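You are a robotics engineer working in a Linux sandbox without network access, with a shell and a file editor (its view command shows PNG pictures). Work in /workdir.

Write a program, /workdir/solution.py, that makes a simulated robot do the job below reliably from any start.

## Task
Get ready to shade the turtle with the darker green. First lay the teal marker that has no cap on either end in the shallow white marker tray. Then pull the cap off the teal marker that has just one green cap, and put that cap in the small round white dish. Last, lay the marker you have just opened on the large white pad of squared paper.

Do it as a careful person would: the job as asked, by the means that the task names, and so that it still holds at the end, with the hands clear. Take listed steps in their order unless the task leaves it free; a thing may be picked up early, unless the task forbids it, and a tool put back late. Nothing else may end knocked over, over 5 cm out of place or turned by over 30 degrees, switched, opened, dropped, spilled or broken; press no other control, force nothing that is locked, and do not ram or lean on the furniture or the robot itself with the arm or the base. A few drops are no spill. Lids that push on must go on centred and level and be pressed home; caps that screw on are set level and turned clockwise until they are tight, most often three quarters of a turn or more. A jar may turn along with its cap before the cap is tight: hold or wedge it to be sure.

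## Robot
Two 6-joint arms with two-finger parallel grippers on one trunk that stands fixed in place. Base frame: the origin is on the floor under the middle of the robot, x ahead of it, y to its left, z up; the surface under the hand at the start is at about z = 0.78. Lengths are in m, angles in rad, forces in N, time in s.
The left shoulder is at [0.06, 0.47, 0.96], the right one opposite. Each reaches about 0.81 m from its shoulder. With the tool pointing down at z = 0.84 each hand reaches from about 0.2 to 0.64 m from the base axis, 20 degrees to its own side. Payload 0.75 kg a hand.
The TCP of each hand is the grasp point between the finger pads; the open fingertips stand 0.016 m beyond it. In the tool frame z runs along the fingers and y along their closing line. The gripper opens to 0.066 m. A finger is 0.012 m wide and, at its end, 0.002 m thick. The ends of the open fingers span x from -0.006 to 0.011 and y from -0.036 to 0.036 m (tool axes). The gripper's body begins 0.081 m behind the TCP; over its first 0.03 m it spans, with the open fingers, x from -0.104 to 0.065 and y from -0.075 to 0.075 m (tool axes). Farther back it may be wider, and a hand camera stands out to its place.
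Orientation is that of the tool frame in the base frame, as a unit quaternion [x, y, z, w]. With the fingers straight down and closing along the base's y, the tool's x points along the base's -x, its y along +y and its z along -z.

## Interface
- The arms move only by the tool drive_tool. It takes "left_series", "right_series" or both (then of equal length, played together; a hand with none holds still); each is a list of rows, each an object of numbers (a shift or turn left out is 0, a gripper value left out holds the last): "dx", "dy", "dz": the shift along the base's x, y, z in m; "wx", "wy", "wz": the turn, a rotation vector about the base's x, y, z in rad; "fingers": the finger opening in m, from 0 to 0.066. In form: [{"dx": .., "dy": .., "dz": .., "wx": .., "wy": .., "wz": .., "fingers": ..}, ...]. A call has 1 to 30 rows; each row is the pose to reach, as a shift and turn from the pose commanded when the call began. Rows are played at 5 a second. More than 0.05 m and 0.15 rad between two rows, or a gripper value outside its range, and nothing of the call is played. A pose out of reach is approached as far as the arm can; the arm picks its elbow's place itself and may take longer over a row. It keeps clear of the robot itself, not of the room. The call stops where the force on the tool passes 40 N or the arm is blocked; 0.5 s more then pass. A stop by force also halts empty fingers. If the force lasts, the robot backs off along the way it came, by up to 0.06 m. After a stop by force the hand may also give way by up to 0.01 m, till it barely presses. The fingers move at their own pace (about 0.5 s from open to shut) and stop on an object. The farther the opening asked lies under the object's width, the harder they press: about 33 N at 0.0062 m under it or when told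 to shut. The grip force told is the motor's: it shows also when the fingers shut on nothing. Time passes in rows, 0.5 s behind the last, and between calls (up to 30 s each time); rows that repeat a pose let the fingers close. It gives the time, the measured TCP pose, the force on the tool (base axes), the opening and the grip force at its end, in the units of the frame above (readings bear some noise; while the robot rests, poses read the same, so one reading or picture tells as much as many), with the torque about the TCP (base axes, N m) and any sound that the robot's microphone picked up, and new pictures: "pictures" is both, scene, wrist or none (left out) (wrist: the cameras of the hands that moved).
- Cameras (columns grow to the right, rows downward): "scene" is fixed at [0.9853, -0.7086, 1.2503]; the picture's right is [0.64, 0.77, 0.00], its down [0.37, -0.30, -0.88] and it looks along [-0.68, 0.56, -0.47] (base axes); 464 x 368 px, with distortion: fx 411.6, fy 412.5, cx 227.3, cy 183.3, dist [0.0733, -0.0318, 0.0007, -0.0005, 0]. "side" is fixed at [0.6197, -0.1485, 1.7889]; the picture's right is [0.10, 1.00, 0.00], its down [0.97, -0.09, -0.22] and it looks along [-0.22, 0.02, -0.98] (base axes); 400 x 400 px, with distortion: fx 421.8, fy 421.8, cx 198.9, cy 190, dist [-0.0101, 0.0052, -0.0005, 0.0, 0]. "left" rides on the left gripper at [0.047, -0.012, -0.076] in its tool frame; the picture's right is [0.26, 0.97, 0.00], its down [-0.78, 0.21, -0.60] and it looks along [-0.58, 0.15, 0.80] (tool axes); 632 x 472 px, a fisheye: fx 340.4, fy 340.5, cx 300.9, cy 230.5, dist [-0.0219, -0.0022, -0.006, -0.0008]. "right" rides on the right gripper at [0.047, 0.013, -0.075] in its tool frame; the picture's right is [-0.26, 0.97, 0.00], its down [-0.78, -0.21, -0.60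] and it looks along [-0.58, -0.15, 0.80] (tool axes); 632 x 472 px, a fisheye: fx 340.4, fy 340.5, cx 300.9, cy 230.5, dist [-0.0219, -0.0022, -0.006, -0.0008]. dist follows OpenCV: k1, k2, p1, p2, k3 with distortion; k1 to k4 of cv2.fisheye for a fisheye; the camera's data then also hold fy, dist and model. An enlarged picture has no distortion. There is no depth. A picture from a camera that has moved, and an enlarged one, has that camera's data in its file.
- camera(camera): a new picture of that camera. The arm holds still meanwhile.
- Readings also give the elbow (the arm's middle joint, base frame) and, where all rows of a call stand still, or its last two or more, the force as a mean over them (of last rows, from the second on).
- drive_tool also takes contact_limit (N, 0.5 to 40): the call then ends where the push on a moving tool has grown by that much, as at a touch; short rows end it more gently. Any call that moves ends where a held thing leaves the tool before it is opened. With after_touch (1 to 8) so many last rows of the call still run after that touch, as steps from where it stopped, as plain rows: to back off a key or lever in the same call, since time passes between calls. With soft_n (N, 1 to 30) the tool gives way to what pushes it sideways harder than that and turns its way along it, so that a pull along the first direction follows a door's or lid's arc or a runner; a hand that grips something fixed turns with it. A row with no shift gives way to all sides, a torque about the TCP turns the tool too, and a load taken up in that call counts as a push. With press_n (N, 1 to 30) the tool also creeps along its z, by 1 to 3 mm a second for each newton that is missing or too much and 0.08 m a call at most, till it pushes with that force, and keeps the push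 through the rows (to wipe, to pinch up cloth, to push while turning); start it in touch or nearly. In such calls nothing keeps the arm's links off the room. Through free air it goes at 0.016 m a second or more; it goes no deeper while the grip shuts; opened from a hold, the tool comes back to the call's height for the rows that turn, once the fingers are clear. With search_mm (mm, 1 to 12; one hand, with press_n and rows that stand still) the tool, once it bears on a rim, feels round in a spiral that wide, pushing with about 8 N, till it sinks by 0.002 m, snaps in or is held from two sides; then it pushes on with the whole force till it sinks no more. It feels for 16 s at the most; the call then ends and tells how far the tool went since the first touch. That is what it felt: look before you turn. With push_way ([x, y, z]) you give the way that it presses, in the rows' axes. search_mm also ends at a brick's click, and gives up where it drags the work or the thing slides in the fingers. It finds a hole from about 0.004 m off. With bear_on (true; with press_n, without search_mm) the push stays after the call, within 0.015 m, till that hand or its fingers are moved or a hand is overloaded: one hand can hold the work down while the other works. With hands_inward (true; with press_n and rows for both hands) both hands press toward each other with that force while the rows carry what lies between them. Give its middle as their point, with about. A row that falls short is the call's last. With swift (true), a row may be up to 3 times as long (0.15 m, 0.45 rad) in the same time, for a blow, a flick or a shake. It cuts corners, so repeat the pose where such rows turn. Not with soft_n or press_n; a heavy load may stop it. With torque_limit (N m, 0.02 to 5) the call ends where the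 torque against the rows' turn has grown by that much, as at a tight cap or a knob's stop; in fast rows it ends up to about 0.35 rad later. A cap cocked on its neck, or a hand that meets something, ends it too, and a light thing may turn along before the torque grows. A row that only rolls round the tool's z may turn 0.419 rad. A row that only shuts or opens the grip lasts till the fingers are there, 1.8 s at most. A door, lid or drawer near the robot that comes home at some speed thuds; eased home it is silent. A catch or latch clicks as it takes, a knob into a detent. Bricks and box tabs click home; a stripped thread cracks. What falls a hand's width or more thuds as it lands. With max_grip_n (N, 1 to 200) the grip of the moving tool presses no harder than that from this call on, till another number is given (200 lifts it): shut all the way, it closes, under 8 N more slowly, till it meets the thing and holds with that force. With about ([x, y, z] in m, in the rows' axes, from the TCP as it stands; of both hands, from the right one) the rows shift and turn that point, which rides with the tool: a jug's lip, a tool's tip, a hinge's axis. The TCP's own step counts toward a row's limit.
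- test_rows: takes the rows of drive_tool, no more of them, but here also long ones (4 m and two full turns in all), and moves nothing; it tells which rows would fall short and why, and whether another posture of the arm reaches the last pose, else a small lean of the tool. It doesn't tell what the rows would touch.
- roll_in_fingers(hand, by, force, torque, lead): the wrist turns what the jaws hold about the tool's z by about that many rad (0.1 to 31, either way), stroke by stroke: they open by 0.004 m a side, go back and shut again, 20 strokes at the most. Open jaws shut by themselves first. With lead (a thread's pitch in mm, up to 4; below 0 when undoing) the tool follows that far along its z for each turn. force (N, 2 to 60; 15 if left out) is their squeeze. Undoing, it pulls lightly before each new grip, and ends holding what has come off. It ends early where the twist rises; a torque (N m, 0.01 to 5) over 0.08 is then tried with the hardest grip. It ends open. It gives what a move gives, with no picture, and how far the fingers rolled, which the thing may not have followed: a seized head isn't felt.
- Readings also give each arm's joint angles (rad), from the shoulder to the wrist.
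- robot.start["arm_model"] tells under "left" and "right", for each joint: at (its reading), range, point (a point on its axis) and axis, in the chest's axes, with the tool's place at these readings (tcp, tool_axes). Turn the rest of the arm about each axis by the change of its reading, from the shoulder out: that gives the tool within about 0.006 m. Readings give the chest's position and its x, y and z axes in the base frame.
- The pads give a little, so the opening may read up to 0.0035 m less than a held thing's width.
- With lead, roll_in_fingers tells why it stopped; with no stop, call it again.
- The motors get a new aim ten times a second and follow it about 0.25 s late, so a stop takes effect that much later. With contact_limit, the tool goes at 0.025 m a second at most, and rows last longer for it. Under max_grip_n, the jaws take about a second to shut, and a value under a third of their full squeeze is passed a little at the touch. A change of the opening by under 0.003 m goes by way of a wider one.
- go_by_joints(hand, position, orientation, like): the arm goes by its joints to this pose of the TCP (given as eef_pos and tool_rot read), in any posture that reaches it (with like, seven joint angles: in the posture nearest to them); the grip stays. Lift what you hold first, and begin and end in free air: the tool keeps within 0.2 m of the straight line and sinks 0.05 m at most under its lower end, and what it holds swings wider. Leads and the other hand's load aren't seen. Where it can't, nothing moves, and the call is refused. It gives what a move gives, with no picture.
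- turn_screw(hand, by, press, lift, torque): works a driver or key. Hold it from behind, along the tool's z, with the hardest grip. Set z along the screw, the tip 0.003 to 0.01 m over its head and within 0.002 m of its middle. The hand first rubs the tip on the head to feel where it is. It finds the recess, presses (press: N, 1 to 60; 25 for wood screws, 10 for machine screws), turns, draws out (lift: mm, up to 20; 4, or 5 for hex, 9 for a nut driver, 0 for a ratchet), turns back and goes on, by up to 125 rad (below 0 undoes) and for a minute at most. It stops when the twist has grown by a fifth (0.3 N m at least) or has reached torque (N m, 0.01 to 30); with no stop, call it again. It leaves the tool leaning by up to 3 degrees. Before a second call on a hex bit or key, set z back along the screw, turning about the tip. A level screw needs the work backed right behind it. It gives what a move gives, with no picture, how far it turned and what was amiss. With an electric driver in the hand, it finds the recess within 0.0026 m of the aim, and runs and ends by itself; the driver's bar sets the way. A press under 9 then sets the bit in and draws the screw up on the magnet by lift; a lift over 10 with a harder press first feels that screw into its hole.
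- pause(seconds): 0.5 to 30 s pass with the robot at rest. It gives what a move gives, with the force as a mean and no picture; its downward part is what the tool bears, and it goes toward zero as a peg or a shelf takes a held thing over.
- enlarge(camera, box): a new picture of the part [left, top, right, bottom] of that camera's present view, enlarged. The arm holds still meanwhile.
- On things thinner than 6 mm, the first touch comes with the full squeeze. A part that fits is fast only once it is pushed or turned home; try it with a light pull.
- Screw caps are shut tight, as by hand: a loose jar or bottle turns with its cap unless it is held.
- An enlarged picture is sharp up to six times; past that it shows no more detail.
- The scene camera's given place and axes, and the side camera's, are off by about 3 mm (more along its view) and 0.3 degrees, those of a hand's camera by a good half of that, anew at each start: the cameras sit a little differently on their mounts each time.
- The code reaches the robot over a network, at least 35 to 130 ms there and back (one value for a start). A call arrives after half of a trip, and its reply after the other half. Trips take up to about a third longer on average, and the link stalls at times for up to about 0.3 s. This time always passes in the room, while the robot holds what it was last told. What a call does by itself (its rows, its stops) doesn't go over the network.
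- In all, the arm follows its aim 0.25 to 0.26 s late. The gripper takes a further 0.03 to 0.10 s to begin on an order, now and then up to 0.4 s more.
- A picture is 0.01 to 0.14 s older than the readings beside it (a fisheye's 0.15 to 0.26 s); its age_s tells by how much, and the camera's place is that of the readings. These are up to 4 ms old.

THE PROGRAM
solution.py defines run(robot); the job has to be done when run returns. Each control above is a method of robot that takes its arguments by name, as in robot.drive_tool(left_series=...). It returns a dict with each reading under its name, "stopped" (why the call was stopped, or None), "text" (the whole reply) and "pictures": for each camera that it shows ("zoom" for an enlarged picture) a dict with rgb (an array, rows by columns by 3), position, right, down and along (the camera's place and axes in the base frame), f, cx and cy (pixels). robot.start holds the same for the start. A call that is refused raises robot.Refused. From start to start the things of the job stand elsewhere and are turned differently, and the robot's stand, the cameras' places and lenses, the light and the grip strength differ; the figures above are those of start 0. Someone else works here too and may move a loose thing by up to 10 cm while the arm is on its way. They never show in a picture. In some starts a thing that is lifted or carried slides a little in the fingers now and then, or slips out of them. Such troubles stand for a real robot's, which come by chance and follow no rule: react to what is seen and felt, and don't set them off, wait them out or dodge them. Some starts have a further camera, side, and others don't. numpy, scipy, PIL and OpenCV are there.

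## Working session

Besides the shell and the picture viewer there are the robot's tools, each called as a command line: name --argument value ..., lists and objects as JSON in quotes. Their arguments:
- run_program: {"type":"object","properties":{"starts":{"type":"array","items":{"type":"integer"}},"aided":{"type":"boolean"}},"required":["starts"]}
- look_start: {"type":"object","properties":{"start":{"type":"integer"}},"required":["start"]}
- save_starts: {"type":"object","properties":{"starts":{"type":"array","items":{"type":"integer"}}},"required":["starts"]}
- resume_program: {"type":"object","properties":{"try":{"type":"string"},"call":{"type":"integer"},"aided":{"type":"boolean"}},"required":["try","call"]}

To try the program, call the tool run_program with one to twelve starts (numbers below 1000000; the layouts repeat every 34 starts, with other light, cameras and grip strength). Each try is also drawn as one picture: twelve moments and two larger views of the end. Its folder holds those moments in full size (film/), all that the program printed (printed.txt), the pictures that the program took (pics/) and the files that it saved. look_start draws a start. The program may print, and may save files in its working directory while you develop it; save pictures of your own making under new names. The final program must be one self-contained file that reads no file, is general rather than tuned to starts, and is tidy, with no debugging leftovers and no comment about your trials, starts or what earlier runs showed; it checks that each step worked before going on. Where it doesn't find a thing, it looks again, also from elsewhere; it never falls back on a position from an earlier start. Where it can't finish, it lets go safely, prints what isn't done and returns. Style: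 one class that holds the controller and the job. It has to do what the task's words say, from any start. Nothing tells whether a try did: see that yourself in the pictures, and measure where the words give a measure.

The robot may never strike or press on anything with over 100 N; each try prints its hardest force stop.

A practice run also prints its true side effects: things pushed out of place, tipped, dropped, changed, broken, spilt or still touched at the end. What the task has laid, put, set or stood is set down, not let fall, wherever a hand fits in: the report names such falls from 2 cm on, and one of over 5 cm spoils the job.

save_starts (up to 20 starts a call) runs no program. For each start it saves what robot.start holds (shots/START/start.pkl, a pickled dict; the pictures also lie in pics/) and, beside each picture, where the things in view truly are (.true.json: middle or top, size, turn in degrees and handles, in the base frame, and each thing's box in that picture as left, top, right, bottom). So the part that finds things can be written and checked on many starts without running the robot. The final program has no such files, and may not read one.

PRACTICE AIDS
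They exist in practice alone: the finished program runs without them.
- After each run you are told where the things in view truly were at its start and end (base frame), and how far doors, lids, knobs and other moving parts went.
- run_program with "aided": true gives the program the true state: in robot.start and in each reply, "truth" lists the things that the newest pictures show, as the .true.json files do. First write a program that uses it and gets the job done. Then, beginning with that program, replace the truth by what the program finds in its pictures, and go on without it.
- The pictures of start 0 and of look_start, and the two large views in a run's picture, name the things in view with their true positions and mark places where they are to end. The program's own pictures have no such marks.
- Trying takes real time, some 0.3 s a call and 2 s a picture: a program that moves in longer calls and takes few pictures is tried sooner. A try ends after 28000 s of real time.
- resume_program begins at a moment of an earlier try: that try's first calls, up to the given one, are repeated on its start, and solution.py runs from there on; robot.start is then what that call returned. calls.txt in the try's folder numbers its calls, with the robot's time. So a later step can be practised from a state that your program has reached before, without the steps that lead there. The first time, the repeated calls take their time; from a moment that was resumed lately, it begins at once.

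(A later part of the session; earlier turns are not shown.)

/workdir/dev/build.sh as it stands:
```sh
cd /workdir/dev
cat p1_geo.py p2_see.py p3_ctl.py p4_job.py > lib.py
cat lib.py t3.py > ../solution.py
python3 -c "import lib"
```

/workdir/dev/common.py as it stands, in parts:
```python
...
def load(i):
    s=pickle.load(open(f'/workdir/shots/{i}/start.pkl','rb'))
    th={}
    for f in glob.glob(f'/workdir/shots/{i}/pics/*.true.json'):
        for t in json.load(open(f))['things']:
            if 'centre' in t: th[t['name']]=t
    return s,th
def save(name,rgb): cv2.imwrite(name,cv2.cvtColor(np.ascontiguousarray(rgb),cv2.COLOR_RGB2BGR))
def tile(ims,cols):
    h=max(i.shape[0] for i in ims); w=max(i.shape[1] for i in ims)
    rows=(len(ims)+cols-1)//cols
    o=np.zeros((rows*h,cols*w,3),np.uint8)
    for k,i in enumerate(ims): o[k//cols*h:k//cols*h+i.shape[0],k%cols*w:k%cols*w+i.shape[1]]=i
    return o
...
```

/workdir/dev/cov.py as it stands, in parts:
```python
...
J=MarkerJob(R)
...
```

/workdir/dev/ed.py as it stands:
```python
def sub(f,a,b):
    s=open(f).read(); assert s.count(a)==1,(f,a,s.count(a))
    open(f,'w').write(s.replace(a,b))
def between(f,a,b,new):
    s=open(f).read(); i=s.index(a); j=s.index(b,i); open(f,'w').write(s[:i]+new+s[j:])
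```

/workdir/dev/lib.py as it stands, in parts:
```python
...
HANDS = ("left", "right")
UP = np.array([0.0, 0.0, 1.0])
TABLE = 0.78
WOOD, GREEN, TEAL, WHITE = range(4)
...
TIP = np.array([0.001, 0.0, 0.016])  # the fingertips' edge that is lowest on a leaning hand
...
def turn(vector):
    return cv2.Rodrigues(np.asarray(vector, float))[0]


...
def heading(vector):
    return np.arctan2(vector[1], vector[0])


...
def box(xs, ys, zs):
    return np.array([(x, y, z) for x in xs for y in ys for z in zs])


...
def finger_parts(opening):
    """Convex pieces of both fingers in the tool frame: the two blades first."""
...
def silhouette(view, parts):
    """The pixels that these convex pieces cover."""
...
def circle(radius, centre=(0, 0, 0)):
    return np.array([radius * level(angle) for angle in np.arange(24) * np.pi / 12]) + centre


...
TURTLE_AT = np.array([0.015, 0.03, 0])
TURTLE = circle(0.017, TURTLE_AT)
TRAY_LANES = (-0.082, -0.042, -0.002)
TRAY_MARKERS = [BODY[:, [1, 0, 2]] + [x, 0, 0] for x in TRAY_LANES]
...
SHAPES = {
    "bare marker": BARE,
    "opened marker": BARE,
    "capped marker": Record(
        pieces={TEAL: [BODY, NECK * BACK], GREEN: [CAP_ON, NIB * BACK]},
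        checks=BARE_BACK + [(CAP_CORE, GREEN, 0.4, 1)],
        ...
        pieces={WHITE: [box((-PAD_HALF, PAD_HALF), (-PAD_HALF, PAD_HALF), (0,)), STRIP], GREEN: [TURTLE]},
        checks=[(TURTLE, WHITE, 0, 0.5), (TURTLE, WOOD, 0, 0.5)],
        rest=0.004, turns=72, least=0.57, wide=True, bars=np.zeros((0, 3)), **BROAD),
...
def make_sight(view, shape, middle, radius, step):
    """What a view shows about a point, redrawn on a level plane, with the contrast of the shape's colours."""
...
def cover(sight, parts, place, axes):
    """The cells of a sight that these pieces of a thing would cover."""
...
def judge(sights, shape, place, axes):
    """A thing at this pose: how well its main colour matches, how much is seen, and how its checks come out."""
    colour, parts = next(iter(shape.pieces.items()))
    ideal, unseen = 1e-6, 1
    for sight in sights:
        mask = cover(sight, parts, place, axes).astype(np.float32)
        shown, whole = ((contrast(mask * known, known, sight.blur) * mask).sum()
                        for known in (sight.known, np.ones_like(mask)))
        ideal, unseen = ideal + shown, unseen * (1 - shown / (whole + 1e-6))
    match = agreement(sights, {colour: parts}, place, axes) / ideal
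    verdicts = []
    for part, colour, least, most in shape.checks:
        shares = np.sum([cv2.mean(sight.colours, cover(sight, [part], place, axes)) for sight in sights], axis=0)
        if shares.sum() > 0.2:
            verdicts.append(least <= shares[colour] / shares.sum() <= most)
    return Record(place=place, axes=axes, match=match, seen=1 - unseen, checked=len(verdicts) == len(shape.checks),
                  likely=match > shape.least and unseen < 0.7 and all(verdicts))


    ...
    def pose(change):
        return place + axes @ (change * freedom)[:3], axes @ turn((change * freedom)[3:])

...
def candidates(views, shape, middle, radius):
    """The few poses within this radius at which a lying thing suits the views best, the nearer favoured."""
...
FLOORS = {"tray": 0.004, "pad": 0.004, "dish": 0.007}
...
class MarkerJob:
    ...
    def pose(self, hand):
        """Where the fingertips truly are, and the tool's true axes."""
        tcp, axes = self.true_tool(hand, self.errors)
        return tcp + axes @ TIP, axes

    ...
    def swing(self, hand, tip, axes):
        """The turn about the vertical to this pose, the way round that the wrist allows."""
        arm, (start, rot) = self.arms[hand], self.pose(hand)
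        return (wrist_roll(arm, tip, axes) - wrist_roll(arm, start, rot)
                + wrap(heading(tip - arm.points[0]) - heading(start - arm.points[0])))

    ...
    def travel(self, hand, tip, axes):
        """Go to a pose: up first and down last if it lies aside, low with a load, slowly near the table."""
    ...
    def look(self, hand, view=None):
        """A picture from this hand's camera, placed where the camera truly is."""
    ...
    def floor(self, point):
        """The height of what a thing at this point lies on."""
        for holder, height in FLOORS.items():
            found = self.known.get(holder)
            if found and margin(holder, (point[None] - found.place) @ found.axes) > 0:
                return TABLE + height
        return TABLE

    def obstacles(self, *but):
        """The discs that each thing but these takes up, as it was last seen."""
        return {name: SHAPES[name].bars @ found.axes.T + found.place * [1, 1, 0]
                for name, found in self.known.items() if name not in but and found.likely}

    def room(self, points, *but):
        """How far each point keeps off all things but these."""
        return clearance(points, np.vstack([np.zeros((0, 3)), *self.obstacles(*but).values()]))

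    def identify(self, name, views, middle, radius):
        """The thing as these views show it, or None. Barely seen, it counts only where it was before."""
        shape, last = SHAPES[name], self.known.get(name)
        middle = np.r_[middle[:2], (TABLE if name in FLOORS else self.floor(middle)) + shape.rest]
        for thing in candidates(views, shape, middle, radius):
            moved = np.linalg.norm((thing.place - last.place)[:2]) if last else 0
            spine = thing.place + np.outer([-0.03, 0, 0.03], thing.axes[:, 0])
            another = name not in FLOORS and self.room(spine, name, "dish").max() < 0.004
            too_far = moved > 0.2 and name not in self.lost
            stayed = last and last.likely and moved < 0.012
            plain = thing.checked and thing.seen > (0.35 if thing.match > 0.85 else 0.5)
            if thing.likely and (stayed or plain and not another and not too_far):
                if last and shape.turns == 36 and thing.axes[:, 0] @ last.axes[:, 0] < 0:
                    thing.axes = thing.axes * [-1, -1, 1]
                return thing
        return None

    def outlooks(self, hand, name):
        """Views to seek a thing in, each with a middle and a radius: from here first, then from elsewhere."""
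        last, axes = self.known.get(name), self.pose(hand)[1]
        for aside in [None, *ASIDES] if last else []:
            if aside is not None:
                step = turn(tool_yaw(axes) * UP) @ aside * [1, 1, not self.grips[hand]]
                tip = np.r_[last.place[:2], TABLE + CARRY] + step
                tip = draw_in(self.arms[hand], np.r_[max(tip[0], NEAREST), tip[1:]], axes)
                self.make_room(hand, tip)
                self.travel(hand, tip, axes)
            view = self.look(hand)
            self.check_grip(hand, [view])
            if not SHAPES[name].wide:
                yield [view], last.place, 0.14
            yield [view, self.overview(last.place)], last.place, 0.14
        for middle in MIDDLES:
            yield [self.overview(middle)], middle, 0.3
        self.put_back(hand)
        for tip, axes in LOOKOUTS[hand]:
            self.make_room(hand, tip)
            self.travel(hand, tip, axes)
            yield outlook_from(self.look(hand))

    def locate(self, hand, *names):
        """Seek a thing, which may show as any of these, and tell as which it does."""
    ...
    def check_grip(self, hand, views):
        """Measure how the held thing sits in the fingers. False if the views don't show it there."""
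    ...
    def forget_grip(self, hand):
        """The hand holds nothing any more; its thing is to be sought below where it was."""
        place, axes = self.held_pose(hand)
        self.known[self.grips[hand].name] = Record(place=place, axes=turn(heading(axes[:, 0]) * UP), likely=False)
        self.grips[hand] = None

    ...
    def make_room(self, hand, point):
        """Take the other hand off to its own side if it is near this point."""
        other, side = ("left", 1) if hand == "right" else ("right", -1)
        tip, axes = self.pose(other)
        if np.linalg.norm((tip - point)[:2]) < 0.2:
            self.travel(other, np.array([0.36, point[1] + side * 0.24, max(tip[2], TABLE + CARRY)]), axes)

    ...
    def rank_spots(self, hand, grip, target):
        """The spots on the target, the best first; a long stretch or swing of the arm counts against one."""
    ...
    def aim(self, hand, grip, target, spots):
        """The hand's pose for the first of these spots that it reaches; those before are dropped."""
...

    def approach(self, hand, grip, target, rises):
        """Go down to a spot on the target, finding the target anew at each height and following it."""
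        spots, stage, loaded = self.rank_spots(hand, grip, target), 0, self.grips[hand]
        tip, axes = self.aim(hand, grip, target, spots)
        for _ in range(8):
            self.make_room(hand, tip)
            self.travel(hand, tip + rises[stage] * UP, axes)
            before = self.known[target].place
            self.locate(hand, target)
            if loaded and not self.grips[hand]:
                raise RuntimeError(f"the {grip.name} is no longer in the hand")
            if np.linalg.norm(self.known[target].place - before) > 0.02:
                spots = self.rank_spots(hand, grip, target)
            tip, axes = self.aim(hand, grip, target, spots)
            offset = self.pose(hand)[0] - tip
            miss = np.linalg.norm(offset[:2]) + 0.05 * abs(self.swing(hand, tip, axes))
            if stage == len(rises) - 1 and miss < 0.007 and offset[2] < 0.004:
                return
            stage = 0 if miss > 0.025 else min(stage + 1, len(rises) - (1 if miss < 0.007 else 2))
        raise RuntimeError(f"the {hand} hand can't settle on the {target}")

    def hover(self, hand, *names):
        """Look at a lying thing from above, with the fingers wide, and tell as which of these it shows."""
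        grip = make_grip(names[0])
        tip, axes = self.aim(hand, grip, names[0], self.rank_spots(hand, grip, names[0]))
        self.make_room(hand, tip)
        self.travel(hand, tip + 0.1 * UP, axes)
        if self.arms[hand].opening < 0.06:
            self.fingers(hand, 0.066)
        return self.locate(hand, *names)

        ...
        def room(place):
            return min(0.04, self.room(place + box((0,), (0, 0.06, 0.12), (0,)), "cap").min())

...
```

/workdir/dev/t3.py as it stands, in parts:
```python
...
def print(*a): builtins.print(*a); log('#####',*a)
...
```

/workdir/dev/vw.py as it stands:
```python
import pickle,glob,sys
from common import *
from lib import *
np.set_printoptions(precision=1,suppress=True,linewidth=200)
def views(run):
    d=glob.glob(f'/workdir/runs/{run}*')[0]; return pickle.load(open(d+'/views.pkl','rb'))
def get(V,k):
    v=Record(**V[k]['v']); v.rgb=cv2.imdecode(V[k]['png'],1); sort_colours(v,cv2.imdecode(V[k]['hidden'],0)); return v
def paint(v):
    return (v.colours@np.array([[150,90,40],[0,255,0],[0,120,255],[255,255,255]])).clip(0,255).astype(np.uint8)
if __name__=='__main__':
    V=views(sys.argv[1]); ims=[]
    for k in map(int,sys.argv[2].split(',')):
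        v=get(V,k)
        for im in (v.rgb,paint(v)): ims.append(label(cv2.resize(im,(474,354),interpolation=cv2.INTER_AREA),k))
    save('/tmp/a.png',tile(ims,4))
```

View /tmp/a.png

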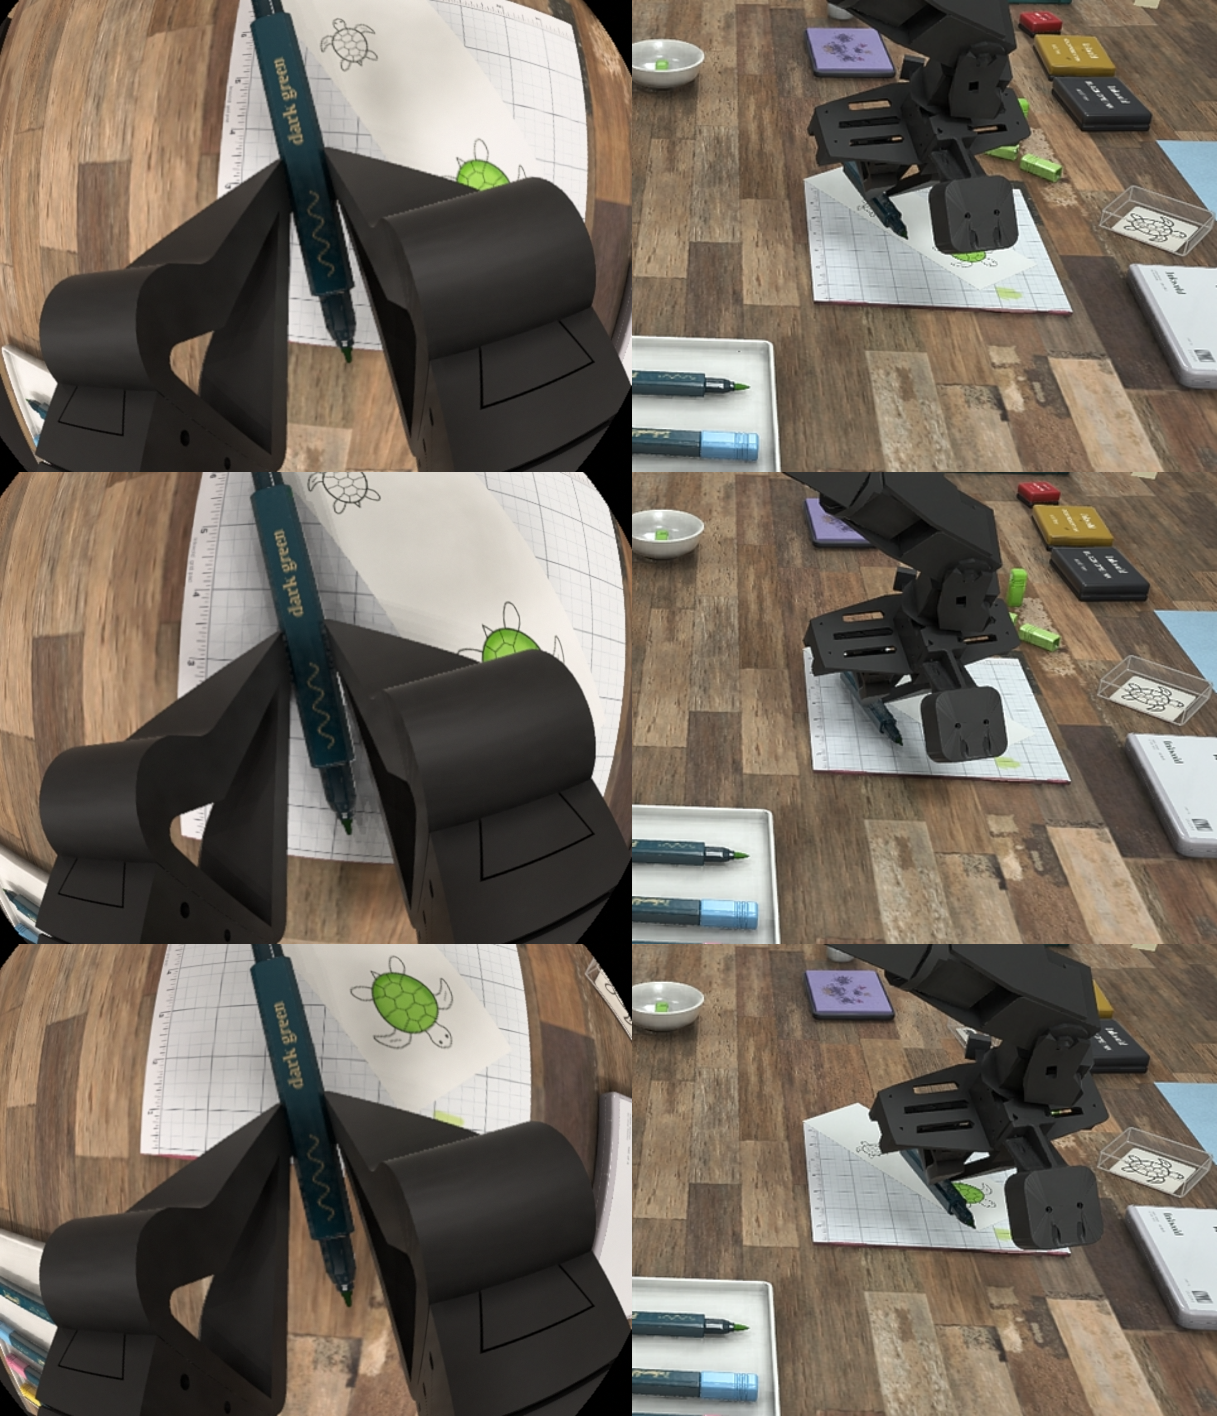

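run_program --starts '[114]' --aided true

```text
start 114: the program crashed; ended at 426 s after 230 calls; force stops 0; side effects: marker dark is still touched; picture: runs/019_start114/film.png
truly, at the start (base frame, m): light green marker middle [0.32, -0.185, 0.786], turned 0.0 degrees; marker tray top [0.33, -0.42, 0.782], turned 90.0 degrees; dark green marker middle [0.4, -0.065, 0.787], turned 0.0 degrees; dark green brush tip cap middle [0.4, -0.018, 0.787], turned 0.0 degrees; bead dish top [0.319, 0.154, 0.787], turned 136.0 degrees; grid paper pad middle [0.55, -0.161, 0.782], turned -91.0 degrees; bead dish middle [0.319, 0.154, 0.797], turned 136.0 degrees; sky blue fine tip cap middle [0.39, -0.423, 0.791], turned -91.0 degrees; sky blue marker middle [0.313, -0.422, 0.791], turned 89.0 degrees; pink fine tip cap middle [0.392, -0.461, 0.791], turned -90.0 degrees; marker tray middle [0.33, -0.42, 0.786], turned 90.0 degrees; pink marker middle [0.315, -0.461, 0.791], turned 90.0 degrees; yellow fine tip cap middle [0.394, -0.499, 0.791], turned -89.0 degrees; sky blue brush tip cap middle [0.266, -0.421, 0.791], turned 89.0 degrees; turtle card strip middle [0.545, -0.128, 0.784]; yellow marker middle [0.317, -0.5, 0.791], turned 91.0 degrees
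truly, at the end (base frame, m): light green marker middle [0.344, -0.367, 0.79], turned -90.0 degrees; marker tray top [0.33, -0.42, 0.782], turned 90.0 degrees; dark green marker middle [0.495, -0.153, 0.793], turned 15.0 degrees; dark green brush tip cap middle [0.32, 0.154, 0.794], turned 1.0 degrees; bead dish top [0.319, 0.154, 0.787], turned 136.0 degrees; grid paper pad middle [0.55, -0.161, 0.782], turned -91.0 degrees; turtle card strip middle [0.545, -0.128, 0.784]; bead dish middle [0.319, 0.154, 0.797], turned 136.0 degrees; light green brush tip cap middle [0.673, -0.033, 0.787], turned 45.0 degrees; light green fine tip cap middle [0.642, 0.003, 0.787], turned 61.0 degrees; turtle stamp middle [0.744, -0.129, 0.789], turned -40.0 degrees; stamp scrubber middle [0.525, 0.24, 0.786], turned -88.0 degrees; sky blue fine tip cap middle [0.39, -0.423, 0.791], turned -91.0 degrees; dark green fine tip cap middle [0.67, 0.05, 0.797], turned -90.0 degrees; marker tray middle [0.33, -0.42, 0.786], turned 90.0 degrees; pink fine tip cap middle [0.392, -0.461, 0.791], turned -90.0 degrees
truly, parts that move: spray button slides from 0 (shut) to 6 (open) mm: -0 at the start, -0 to -0 on the way, -0 at the end; turtle stamp case lid turns from 0 (shut) to 178 (open) degrees: -0 at the start, -0 to -0 on the way, -0 at the end
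Setback: the right hand can't settle on the pad.
Giving up: too long.
Traceback (most recent call last):
  File "solution.py", line 1225, in run
    try: j.run()
         ~~~~~^^
  File "solution.py", line 1145, in run
    way_out(hand)
    ~~~~~~~^^^^^^
  File "solution.py", line 946, in park
    self.travel(hand, *LOOKOUTS[hand][0])
    ~~~~~~~~~~~^^^^^^^^^^^^^^^^^^^^^^^^^^
  File "solution.py", line 666, in travel
    self.move({hand: (above, axes)}, 0.015 if self.grips[hand] else 0.025)
    ~~~~~~~~~^^^^^^^^^^^^^^^^^^^^^^^^^^^^^^^^^^^^^^^^^^^^^^^^^^^^^^^^^^^^^
  File "solution.py", line 1216, in move
    try: super().move(goals,pace)
         ~~~~~~~~~~~~^^^^^^^^^^^^
  File "solution.py", line 650, in move
    reply = self.robot.drive_tool(**{hand + "_series": rows for hand, (rows, _) in plans.items()})
  File "solution.py", line 1177, in f
    assert s.n<230,'too long'
           ^^^^^^^
AssertionError: too long
```

```bash
cd /workdir; awk '/=== step \(.right., .opened/{p=1} p' runs/019_start114/log.txt | head -60 | cut -c1-175; grep "identify pad" runs/019_start114/log.txt | head -5
```

```text
=== step ('right', 'opened marker', 'pad')
   move right [ 504.8 -179.4  824.6] yaw 105 err [ 0.6 -0.1  1. ] 0.2 F [-17.6, -5.2, 2.3] op 0.0123 t 250.9
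look 39 right call 129 [ 505.7 -179.4  826. ] 0 off [-1.1 -0.3  0.6  2.2 -1.2  4.3] loc [-0.   0.1  0.3]
  grip right opened marker [39] OK m0.55 s0.59 shift [-0.   0.1 -0. ] rot [ 0.  -0.7  0. ] pitch 2.7 ERR [ 3.9 -3.6 -1.1] true yaw 15.0 tilt 88
      cand [ 552.9 -163.2  784. ] -92 m0.86 s0.87 no checked
      cand [ 552.9 -162.4  784. ] -92 m0.86 s0.87 no checked
      cand [ 552.9 -163.1  784. ] -92 m0.87 s0.90 no checked
      cand [557.9 -78.3 784. ] 176 m0.49 s0.80 no checked
  identify pad [39, 40] 0.14 2.7s NOT FOUND
   move right [ 541.8 -236.9  824. ] yaw 105 err [ 0.5 -1.1  0.4] 0.1 F [-16.4, -3.4, 1.6] op 0.0123 t 258.2
look 41 right call 133 [ 542.1 -237.9  824.7] 0 off [-1.1 -0.3  0.7  2.2 -1.2  4.3] loc [-0.3  0.3  0.6]
  grip right opened marker [41] OK m0.62 s0.60 shift [ 0.4 -0.  -0.5] rot [-0.   0.1  0.5] pitch 1.7 ERR [ 3.1 -2.8 -1.2] true yaw 15.0 tilt 88
      cand [ 552.6 -162.5  784. ] -91 m0.79 s0.73 likely checked
  identify pad [41, 42] 0.14 2.2s FOUND m0.79 s0.73 ERR [ 2.6 -1.5  2. ] true yaw -91.0 tilt 0
   move right [ 504.6 -179.5  826. ] yaw 105 err [-1.8  0.9 -4.1] 0.5 F [17.8, 7.1, -5.2] op 0.0123 t 265.1
look 43 right call 137 [ 503.  -179.1  822. ] 0 off [-1.1 -0.3  0.7  2.2 -1.2  4.3] loc [-0.1 -0.1  0.4]
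  grip right opened marker [43] OK m0.55 s0.60 shift [ 0.8  0.  -1.6] rot [-0. -0.  0.] pitch -0.0 ERR [ 2.8 -3.4 -2.6] true yaw 16.0 tilt 90
      cand [ 552.9 -162.8  784. ] -92 m0.85 s0.87 likely checked
  identify pad [43, 44] 0.14 2.1s FOUND m0.85 s0.87 ERR [ 2.9 -1.8  2. ] true yaw -91.0 tilt 0
   move right [ 505.  -179.9  800.1] yaw 105 err [ 0.3 -0.2  4. ] 0.4 F [2.7, 1.5, 5.1] op 0.0123 t 271.1
   move right [ 505.  -179.9  792.1] yaw 105 err [ 0.6  0.6 -0.4] 0.4 F [-14.9, -5.6, 4.1] op 0.0123 t 273.0
look 45 right call 142 [ 505.9 -179.1  791.3] 0 off [-1.1 -0.3  0.7  2.2 -1.2  4.3] loc [-0.2  0.   0. ]
  grip right opened marker [45] OK m0.52 s0.57 shift [-0.  -0.2  0. ] rot [0.  0.3 0.2] pitch 0.1 ERR [ 3.1 -3.2 -0.6] true yaw 16.0 tilt 90
      cand [ 552.9 -162.8  784. ] -91 m0.86 s0.79 no checked
      cand [ 551.8 -207.1  784. ] -91 m0.46 s0.87 no checked
      cand [ 552.8 -161.8  784. ] 89 m0.78 s0.82 no checked
      cand [554.3 -89.2 784. ] 179 m0.39 s0.80 no checked
      cand [ 550.5 -231.6  784. ] -92 m0.37 s0.89 no checked
  identify pad [45, 46] 0.14 2.6s NOT FOUND
   move right [ 505.9 -179.1  824. ] yaw 105 err [ 0.4 -1.4 -0.6] 0.5 F [5.0, 2.1, -9.1] op 0.0123 t 279.9
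   move right [ 542.4 -238.3  824. ] yaw 105 err [0.1 1.3 1.1] 0.3 F [-20.2, -4.0, 1.3] op 0.0123 t 282.4
look 47 right call 147 [ 542.8 -236.9  825.4] 0 off [-1.1 -0.3  0.7  2.3 -1.2  4.3] loc [-0.1  0.2  0.3]
  grip right opened marker [47] OK m0.62 s0.60 shift [ 0.   0.1 -1. ] rot [-0.  -1.1  0.2] pitch 1.3 ERR [ 2.7 -3.  -1.2] true yaw 16.0 tilt 90
      cand [ 552.9 -162.8  784. ] -92 m0.78 s0.76 likely checked
  identify pad [47, 48] 0.14 2.1s FOUND m0.78 s0.76 ERR [ 2.9 -1.8  2. ] true yaw -91.0 tilt 0
   move right [ 504.9 -179.4  826.7] yaw 105 err [-1.8 -1.7 -4.4] 0.8 F [20.8, 6.6, -5.0] op 0.0123 t 289.1
look 49 right call 151 [ 502.7 -180.6  822.2] 0 off [-1.1 -0.3  0.7  2.3 -1.2  4.3] loc [ 0.5 -0.3  0.4]
  grip right opened marker [49] OK m0.55 s0.59 shift [ 0.   0.4 -0.5] rot [0.  0.  0.2] pitch -0.7 ERR [ 4.3 -3.7 -0.6] true yaw 16.0 tilt 91
      cand [ 552.9 -162.8  784. ] -92 m0.85 s0.88 likely checked
  identify pad [49, 50] 0.14 2.1s FOUND m0.85 s0.88 ERR [ 2.9 -1.8  2. ] true yaw -91.0 tilt 0
   move right [ 505.  -178.8  799. ] yaw 105 err [ 1.2 -0.   4.2] 0.4 F [3.4, 1.7, 5.3] op 0.0123 t 295.2
   move right [ 505.  -178.8  791. ] yaw 105 err [-1.2 -0.4 -4. ] 0.4 F [2.3, 0.4, 4.5] op 0.0123 t 297.1
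look 51 right call 156 [ 503.1 -178.8  786.7] 0 off [-1.1 -0.3  0.7  2.3 -1.2  4.3] loc [-0.2 -0.   0.2]
  grip right opened marker [51] OK m0.53 s0.57 shift [ 0.4 -0.2 -0.4] rot [-0.   0.6  0.5] pitch -0.7 ERR [ 3.5 -2.4 -0.8] true yaw 15.0 tilt 90
      cand [ 552.9 -163.2  784. ] -92 m0.83 s0.77 no checked
      cand [ 552.9 -162.8  784. ] -92 m0.84 s0.82 no checked
      cand [ 553.1 -161.8  784. ] 89 m0.76 s0.79 no checked
      cand [561.1 -64.5 784. ] 175 m0.32 s0.80 no ?
  identify pad [51, 52] 0.14 2.5s NOT FOUND
   move right [ 503.1 -178.8  824. ] yaw 104 err [1.2 0.7 0.6] 0.4 F [-1.0, 0.7, -8.6] op 0.0123 t 303.8
   move right [ 541.2 -238.1  824. ] yaw 104 err [-0.5 -0.5  1.6] 0.4 F [-19.5, -4.2, 1.2] op 0.0123 t 306.2
look 53 right call 161 [ 540.8 -238.5  826. ] 0 off [-1.1 -0.4  0.7  2.3 -1.2  4.3] loc [-0.2  0.2  0.4]
  grip right opened marker [53] OK m0.64 s0.60 shift [ 0.7  0.  -2.2] rot [ 0.  -1.1  0.2] pitch 1.2 ERR [ 2.9 -2.8 -2.9] true yaw 15.0 tilt 90
      cand [ 552.9 -162.5  784. ] -92 m0.77 s0.76 likely checked
  identify pad [53, 54] 0.14 2.1s FOUND m0.77 s0.76 ERR [ 2.9 -1.5  2. ] true yaw -91.0 tilt 0
   move right [ 505.  -179.8  827.9] yaw 105 err [ 0.6  0.2 -2. ] 0.5 F [20.1, 6.9, -5.2] op 0.0123 t 313.0
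look 55 right call 165 [ 505.7 -179.7  825.9] 0 off [-1.1 -0.4  0.7  2.3 -1.2  4.3] loc [0.  0.  0.3]
  grip right opened marker [55] OK m0.55 s0.59 shift [ 0.   0.  -0.4] rot [0.  0.3 0.3] pitch -1.3 ERR [ 3.7 -3.7 -1. ] true yaw 16.0 tilt 91
      cand [ 552.9 -162.5  784. ] -92 m0.84 s0.89 likely checked
  identify pad [55, 56] 0.14 2.2s FOUND m0.84 s0.89 ERR [ 2.9 -1.5  2. ] true yaw -91.0 tilt 0
  identify pad [1] 0.33 2.0s NOT FOUND
  identify pad [3] 0.33 1.6s FOUND m0.92 s0.75 ERR [ 3.4 -0.3  2. ] true yaw -91.0 tilt 0
  identify pad [5] 0.33 1.6s FOUND m0.89 s0.76 ERR [ 3.7 -0.3  2. ] true yaw -91.0 tilt 0
  identify pad [7] 0.33 1.6s FOUND m0.88 s1.00 ERR [ 2.9 -0.6  2. ] true yaw -91.0 tilt 0
  identify pad [39, 40] 0.14 2.7s NOT FOUND
```

```bash
cd /workdir/dev; python3 - <<'E'
from ed import *
sub('p2_see.py',"TURTLE = circle(0.017, TURTLE_AT)\n","TURTLE, TURTLE_CORE = circle(0.017, TURTLE_AT), circle(0.012, TURTLE_AT)\n")
sub('p2_see.py',"checks=[(TURTLE, WHITE, 0, 0.5), (TURTLE, WOOD, 0, 0.5)],","checks=[(TURTLE_CORE, WHITE, 0, 0.5), (TURTLE_CORE, WOOD, 0, 0.5)],")
sub('p2_see.py',"""    return Record(place=place, axes=axes, match=match, seen=1 - unseen, checked=len(verdicts) == len(shape.checks),
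                  likely=match > shape.least and unseen < 0.7 and all(verdicts))
""","""    fits = match > shape.least and unseen < 0.7
    return Record(place=place, axes=axes, match=match, seen=1 - unseen, fits=fits, likely=fits and all(verdicts),
                  checked=len(verdicts) == len(shape.checks))
""")
between('p4_job.py',"""    def identify(""","""    def outlooks(""","""    def identify(self, name, views, middle, radius):
        \"\"\"The thing as these views show it, or None. Partly hidden, it counts only if it lies as it did before.\"\"\"
        shape, last = SHAPES[name], self.known.get(name)
        middle = np.r_[middle[:2], (TABLE if name in FLOORS else self.floor(middle)) + shape.rest]
        for thing in candidates(views, shape, middle, radius):
            if last and shape.turns == 36 and thing.axes[:, 0] @ last.axes[:, 0] < 0:
                thing.axes = thing.axes * [-1, -1, 1]
            moved = np.linalg.norm((thing.place - last.place)[:2]) if last else 0
            stayed = last and last.sighted and moved < 0.012 and thing.axes[:, 0] @ last.axes[:, 0] > 0.97
            plain = thing.likely and thing.checked and thing.seen > (0.35 if thing.match > 0.85 else 0.5)
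            spine = thing.place + np.outer([-0.03, 0, 0.03], thing.axes[:, 0])
            another = name not in FLOORS and self.room(spine, name, "dish").max() < 0.004
            too_far = moved > 0.2 and name not in self.lost
            if stayed and thing.fits or plain and not another and not too_far:
                thing.sighted = True
                return thing
        return None

""")
sub('p4_job.py',"if name not in but and found.likely}","if name not in but and found.sighted}")
sub('p4_job.py',"axes=turn(heading(axes[:, 0]) * UP), likely=False)","axes=turn(heading(axes[:, 0]) * UP), sighted=False)")
between('p4_job.py',"""    def approach(""","""    def hover(""","""    def approach(self, hand, grip, target, rises):
        \"\"\"Go down to a spot on the target, finding the target anew at each height and following it.\"\"\"
        spots, stage, loaded = self.rank_spots(hand, grip, target), 0, self.grips[hand]
        tip, axes = self.aim(hand, grip, target, spots)
        blind = set()  # the stages at which the hand had to step aside, only to find the target where it was
        for _ in range(10):
            self.make_room(hand, tip)
            self.travel(hand, tip + rises[stage] * UP, axes)
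            before, stand = self.known[target].place, self.pose(hand)[0]
            if stage in blind:
                self.check_grip(hand, [self.look(hand)])
            else:
                self.locate(hand, target)
            if loaded and not self.grips[hand]:
                raise RuntimeError(f"the {grip.name} is no longer in the hand")
            if np.linalg.norm(self.known[target].place - before) > 0.02:
                spots, blind = self.rank_spots(hand, grip, target), set()
            elif np.linalg.norm(self.pose(hand)[0] - stand) > 0.02:
                blind.add(stage)
            tip, axes = self.aim(hand, grip, target, spots)
            offset = self.pose(hand)[0] - tip
            miss = np.linalg.norm(offset[:2]) + 0.05 * abs(self.swing(hand, tip, axes))
            if stage == len(rises) - 1 and miss < 0.007 and offset[2] < 0.004:
                return
            stage = 0 if miss > 0.025 else min(stage + 1, len(rises) - (1 if miss < 0.007 else 2))
        raise RuntimeError(f"the {hand} hand can't settle on the {target}")

""")
E
sh build.sh; grep -n "likely" lib.py; awk 'length>120{print FILENAME": "FNR": "length}' lib.py; cat cov.py u6.py; ls /workdir/runs/*/views.pkl | wc -l
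```

```text
427:    return Record(place=place, axes=axes, match=match, seen=1 - unseen, fits=fits, likely=fits and all(verdicts),
817:            plain = thing.likely and thing.checked and thing.seen > (0.35 if thing.match > 0.85 else 0.5)
900:        if thing.likely:
902:        return thing.likely
from vw import *
import lib, itertools
s,th=load(0)
class R: start=s
J=MarkerJob(R)
def cam(hand,tip,axes):
    v=make_view(s['pictures'][hand]); a=J.arms[hand]
    p,A=a.rot.T@(v.place-a.place),a.rot.T@v.axes
    tcp=tip-axes@TIP; v.place,v.axes=tcp+axes@p,axes@A
    hid=cv2.dilate(silhouette(v,[tcp+q@axes.T for q in finger_parts(.066)]),np.ones((7,7)))
    r,c=np.indices(hid.shape); v.free=((hid==0)&(np.hypot(c-v.centre[0],r-v.centre[1])<1.03*v.focal[0])).astype(np.float32)
    return v
P=grid((.1,-.8),(.9,.6),.005,TABLE+.02)
def seen(v,rad):
    k=np.zeros((2*rad+1,)*2,np.float32); cv2.circle(k,(rad,rad),rad,1,-1)
    m=sample(v,v.free,P)*(np.linalg.norm(P-v.place,axis=2)<.5)
    return cv2.filter2D(m,-1,k/k.sum())
def show(L,name):
    ims=[]
    for hand in HANDS:
        o=np.max([seen(cam(hand,*l),9) for l in L[hand]],axis=0)
        im=np.dstack([(o>.55)*120+(o>.9)*135]*3).astype(np.uint8); im=cv2.resize(im,None,fx=3,fy=3,interpolation=0)
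        for i in range(34):
            for n,col in (('bead dish',(255,0,0)),('marker tray',(0,0,255)),('grid paper pad',(0,200,0)),('light green marker',(0,200,200)),('dark green marker',(200,0,200))):
                t=TH[i].get(n)
                if t: cv2.circle(im,(int((t['centre'][1]+.8)*600),int((t['centre'][0]-.1)*600)),3,col,-1)
        ims.append(im)
    save(name,tile(ims,2))
TH=[load(i)[1] for i in range(34)]
if __name__=='__main__':
    show(LOOKOUTS,'/tmp/a.png')
    V=views('009_start2')
    for k,(x,y) in ((0,(187,262)),(0,(25,75)),(2,(220,315)),(2,(260,12)),(7,(470,385)),(7,(580,200)),(5,(360,330)),(5,(160,390))):
        v=get(V,k); sc=v.rgb.shape[1]/632; p=np.log(v.rgb[int(y*sc)-2:int(y*sc)+3,int(x*sc)-2:int(x*sc)+3].reshape(-1,3).mean(0)+8)
        w=np.median(np.log(v.rgb[v.colours[...,0]>.9]+8.),axis=0); d=p-w; print(k,x,y,'red %.2f blue %.2f light %.2f'%(d[0]-d[1],d[2]-d[1],d[1]))
# replay the survey on saved views
from cov import *
import os,time
TN={'bare marker':'light green marker','capped marker':'dark green marker','tray':'marker tray','pad':'grid paper pad','dish':'bead dish'}
for d in sorted(glob.glob('/workdir/runs/01[1-4]_*/views.pkl'))[int(sys.argv[1])::2]:
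    V=pickle.load(open(d,'rb')); st=int(d.split('start')[1].split('/')[0]); W={h:[get(V,k) for k in range(8) if V[k]['hand']==h] for h in HANDS}
    J.known={}; o=[]; t0=time.process_time()
    for name,hand in (("tray","right"),("pad","right"),("dish","left"),("capped marker","right"),("bare marker","right")):
        F=[J.identify(name,[v],on_table(v.place,v.axes[:,2]),.33) for v in W[hand]]
        T=V[7]['truth'].get(TN[name]) or TH[st%34][TN[name]]
        e=[np.linalg.norm((f.place-T['centre'])[:2]) for f in F if f]
        if any(F):
            b=J.known[name]=max(filter(None,F),key=lambda t:t.match*t.seen); o.append(f"{name[:4]} {sum(x<.03 for x in e)}/{len(e)} {b.match:.2f} e{np.linalg.norm((b.place-T['centre'])[:2])*1000:.0f}")
        else: o.append(name+' NONE')
    print(st,' | '.join(o),f'{time.process_time()-t0:.0f}s',flush=True)
20
```

```bash
cd /workdir/dev; sed -i "s#01\[1-4\]_\*/views.pkl#0*/views.pkl#" u6.py; (timeout 560 python3 u6.py 0 > /tmp/u6a.txt 2>&1 &) ; cat > u8.py <<'E'
from cov import *
V=pickle.load(open('/workdir/runs/019_start114/views.pkl','rb'))
for k in (39,45,51):
    J.known={}
    vs=[get(V,k),get(V,k+1)]
    t=J.identify('pad',vs,np.array([.553,-.162,.784]),.14)
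    print(k,t and (t.place,np.degrees(heading(t.axes[:,0])),t.match,t.checked))
    J.known={'pad':Record(place=np.array([.553,-.162,.784]),axes=turn(UP*np.radians(-91)),sighted=True)}
    t=J.identify('pad',vs,np.array([.553,-.162,.784]),.14)
    print(k,t and (t.place,np.degrees(heading(t.axes[:,0])),t.match,t.checked))
E
python3 u8.py; timeout 520 python3 u6.py 1; cat /tmp/u6a.txt
```

```text
39 None
39 (array([ 0.6, -0.2,  0.8]), np.float64(-91.61144379880545), np.float32(0.8594629), True)
45 None
45 (array([ 0.6, -0.2,  0.8]), np.float64(-91.77711240238914), np.float32(0.8549576), True)
51 None
51 (array([ 0.6, -0.2,  0.8]), np.float64(-91.9561617133675), np.float32(0.83221036), True)
18 tray 4/4 0.84 e2 | pad 2/2 0.87 e1 | dish 4/4 0.94 e1 | capp 3/3 0.79 e14 | bare 3/3 0.89 e14 40s
20 tray 3/3 0.80 e3 | pad 4/4 0.87 e2 | dish 4/4 0.94 e3 | capp 2/2 0.81 e16 | bare 2/2 0.89 e14 39s
23 tray 4/4 0.89 e4 | pad 3/3 0.87 e3 | dish 3/3 0.95 e1 | capp 3/3 0.77 e16 | bare 3/3 0.89 e16 38s
25 tray 2/3 0.76 e3 | pad 2/2 0.66 e20 | dish 4/4 0.94 e3 | capp 3/3 0.86 e12 | bare 1/1 0.88 e12 41s
33 tray 3/3 0.84 e6 | pad 2/2 0.91 e6 | dish 4/4 0.92 e7 | capp 1/1 0.49 e14 | bare 2/2 0.90 e16 44s
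35 tray 4/4 0.88 e1 | pad 3/3 0.85 e2 | dish 3/3 0.93 e1 | capp 3/3 0.77 e16 | bare 3/3 0.89 e15 38s
37 tray 4/4 0.86 e5 | pad 3/3 0.86 e3 | dish 4/4 0.89 e24 | capp 3/3 0.77 e16 | bare 3/3 0.89 e15 38s
39 tray 3/3 0.81 e7 | pad 3/3 0.86 e7 | dish 3/3 0.94 e7 | capp 2/2 0.80 e18 | bare 2/2 0.90 e18 39s
104 tray 3/3 0.88 e10 | pad 3/3 0.90 e3 | dish 1/1 0.92 e4 | capp 3/3 0.86 e16 | bare 3/3 0.87 e17 39s
114 tray 3/3 0.89 e3 | pad 3/3 0.88 e3 | dish 4/4 0.94 e4 | capp 3/3 0.85 e15 | bare 3/3 0.89 e15 39s
Traceback (most recent call last):
  File "/workdir/dev/u6.py", line 6, in <module>
    V=pickle.load(open(d,'rb')); st=int(d.split('start')[1].split('/')[0]); W={h:[get(V,k) for k in range(8) if V[k]['hand']==h] for h in HANDS}
                                                                                                                ~^^^
IndexError: list index out of range
```

```bash
cd /workdir/dev; cat > u8.py <<'E'
from cov import *
V=pickle.load(open('/workdir/runs/019_start114/views.pkl','rb'))
ims=[]
for k in (39,45,41):
    vs=[get(V,k),get(V,k+1)]
    sh=SHAPES['pad']; pl=np.array([.553,-.1625,.784]); ax=turn(UP*np.radians(-91.5))
    for v in vs:
        s=make_sight(v,sh,pl,.035,.001)
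        m=cover(s,[TURTLE_CORE],pl,ax); print(k,np.round(cv2.mean(s.colours,m),2).tolist())
        c=s.colours; im=(c[...,0:1]*[150,100,50]+c[...,1:2]*[0,255,0]+c[...,2:3]*[0,120,160]+c[...,3:4]*255).astype(np.uint8)
        for part in (sh.pieces[WHITE]+[TURTLE_CORE]):
            cs,_=cv2.findContours(cover(s,[part],pl,ax),0,1); cv2.drawContours(im,cs,-1,(255,0,0),1)
        ims.append(im)
save('/tmp/a.png',tile(ims,2))
E
python3 u8.py
```

```text
39 [0.0, 0.1, 0.0, 0.0]
39 [0.0, 0.0, 0.0, 0.24]
45 [0.0, 0.15, 0.0, 0.0]
45 [0.0, 0.0, 0.0, 0.34]
41 [0.0, 1.0, 0.0, 0.0]
41 [0.0, 0.92, 0.03, 0.0]
```

View /tmp/a.png

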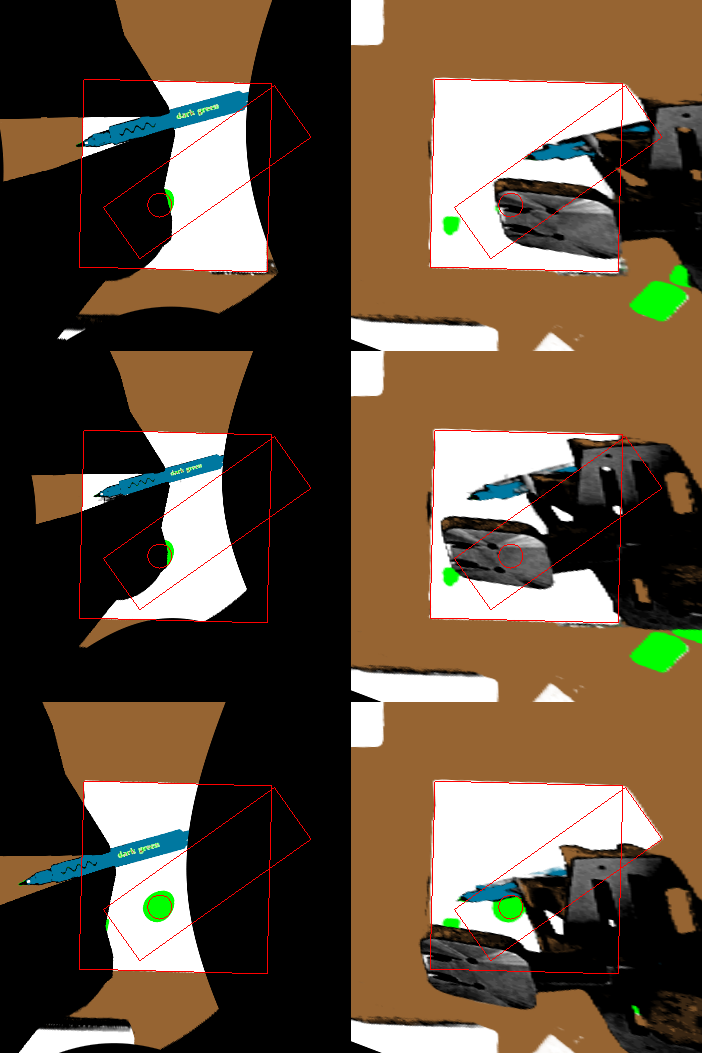

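```bash
cd /workdir/dev; cat > u9.py <<'E'
from cov import *
BODY_=[box((-0.03, 0.03), (-0.075, 0.075), (-0.07, -0.2)), box((0, 0.062), (-0.025, 0.025), (-0.07, -0.1)), box((-0.104,-0.03),(-0.03,0.03),(-0.08,-0.14))]
ims=[]
for d,ks in (('019_start114',(40,46,42)),('017_start112',None),('017_start102',None),('017_start104',None)):
    V=pickle.load(open(f'/workdir/runs/{d}/views.pkl','rb'))
    ks=ks or [k for k in range(len(V)) if V[k]['hand']=='scene'][0:5:2]
    for k in ks:
        v=get(V,k); im=v.rgb.copy()
        for h in HANDS:
            tip,ax=V[k]['pose'][h]; tcp=tip-ax@TIP
            for parts,col in ((finger_parts(V[k]['opening'][h]),(255,255,0)),(BODY_[:2],(255,0,0)),(BODY_[2:],(0,255,255))):
                cs,_=cv2.findContours(silhouette(v,[tcp+p@ax.T for p in parts]),0,1); cv2.drawContours(im,cs,-1,col,1)
        ims.append(cv2.resize(im,(500,400)))
save('/tmp/a.png',tile(ims,3))
E
python3 u9.py
```

```text
(no output)
```

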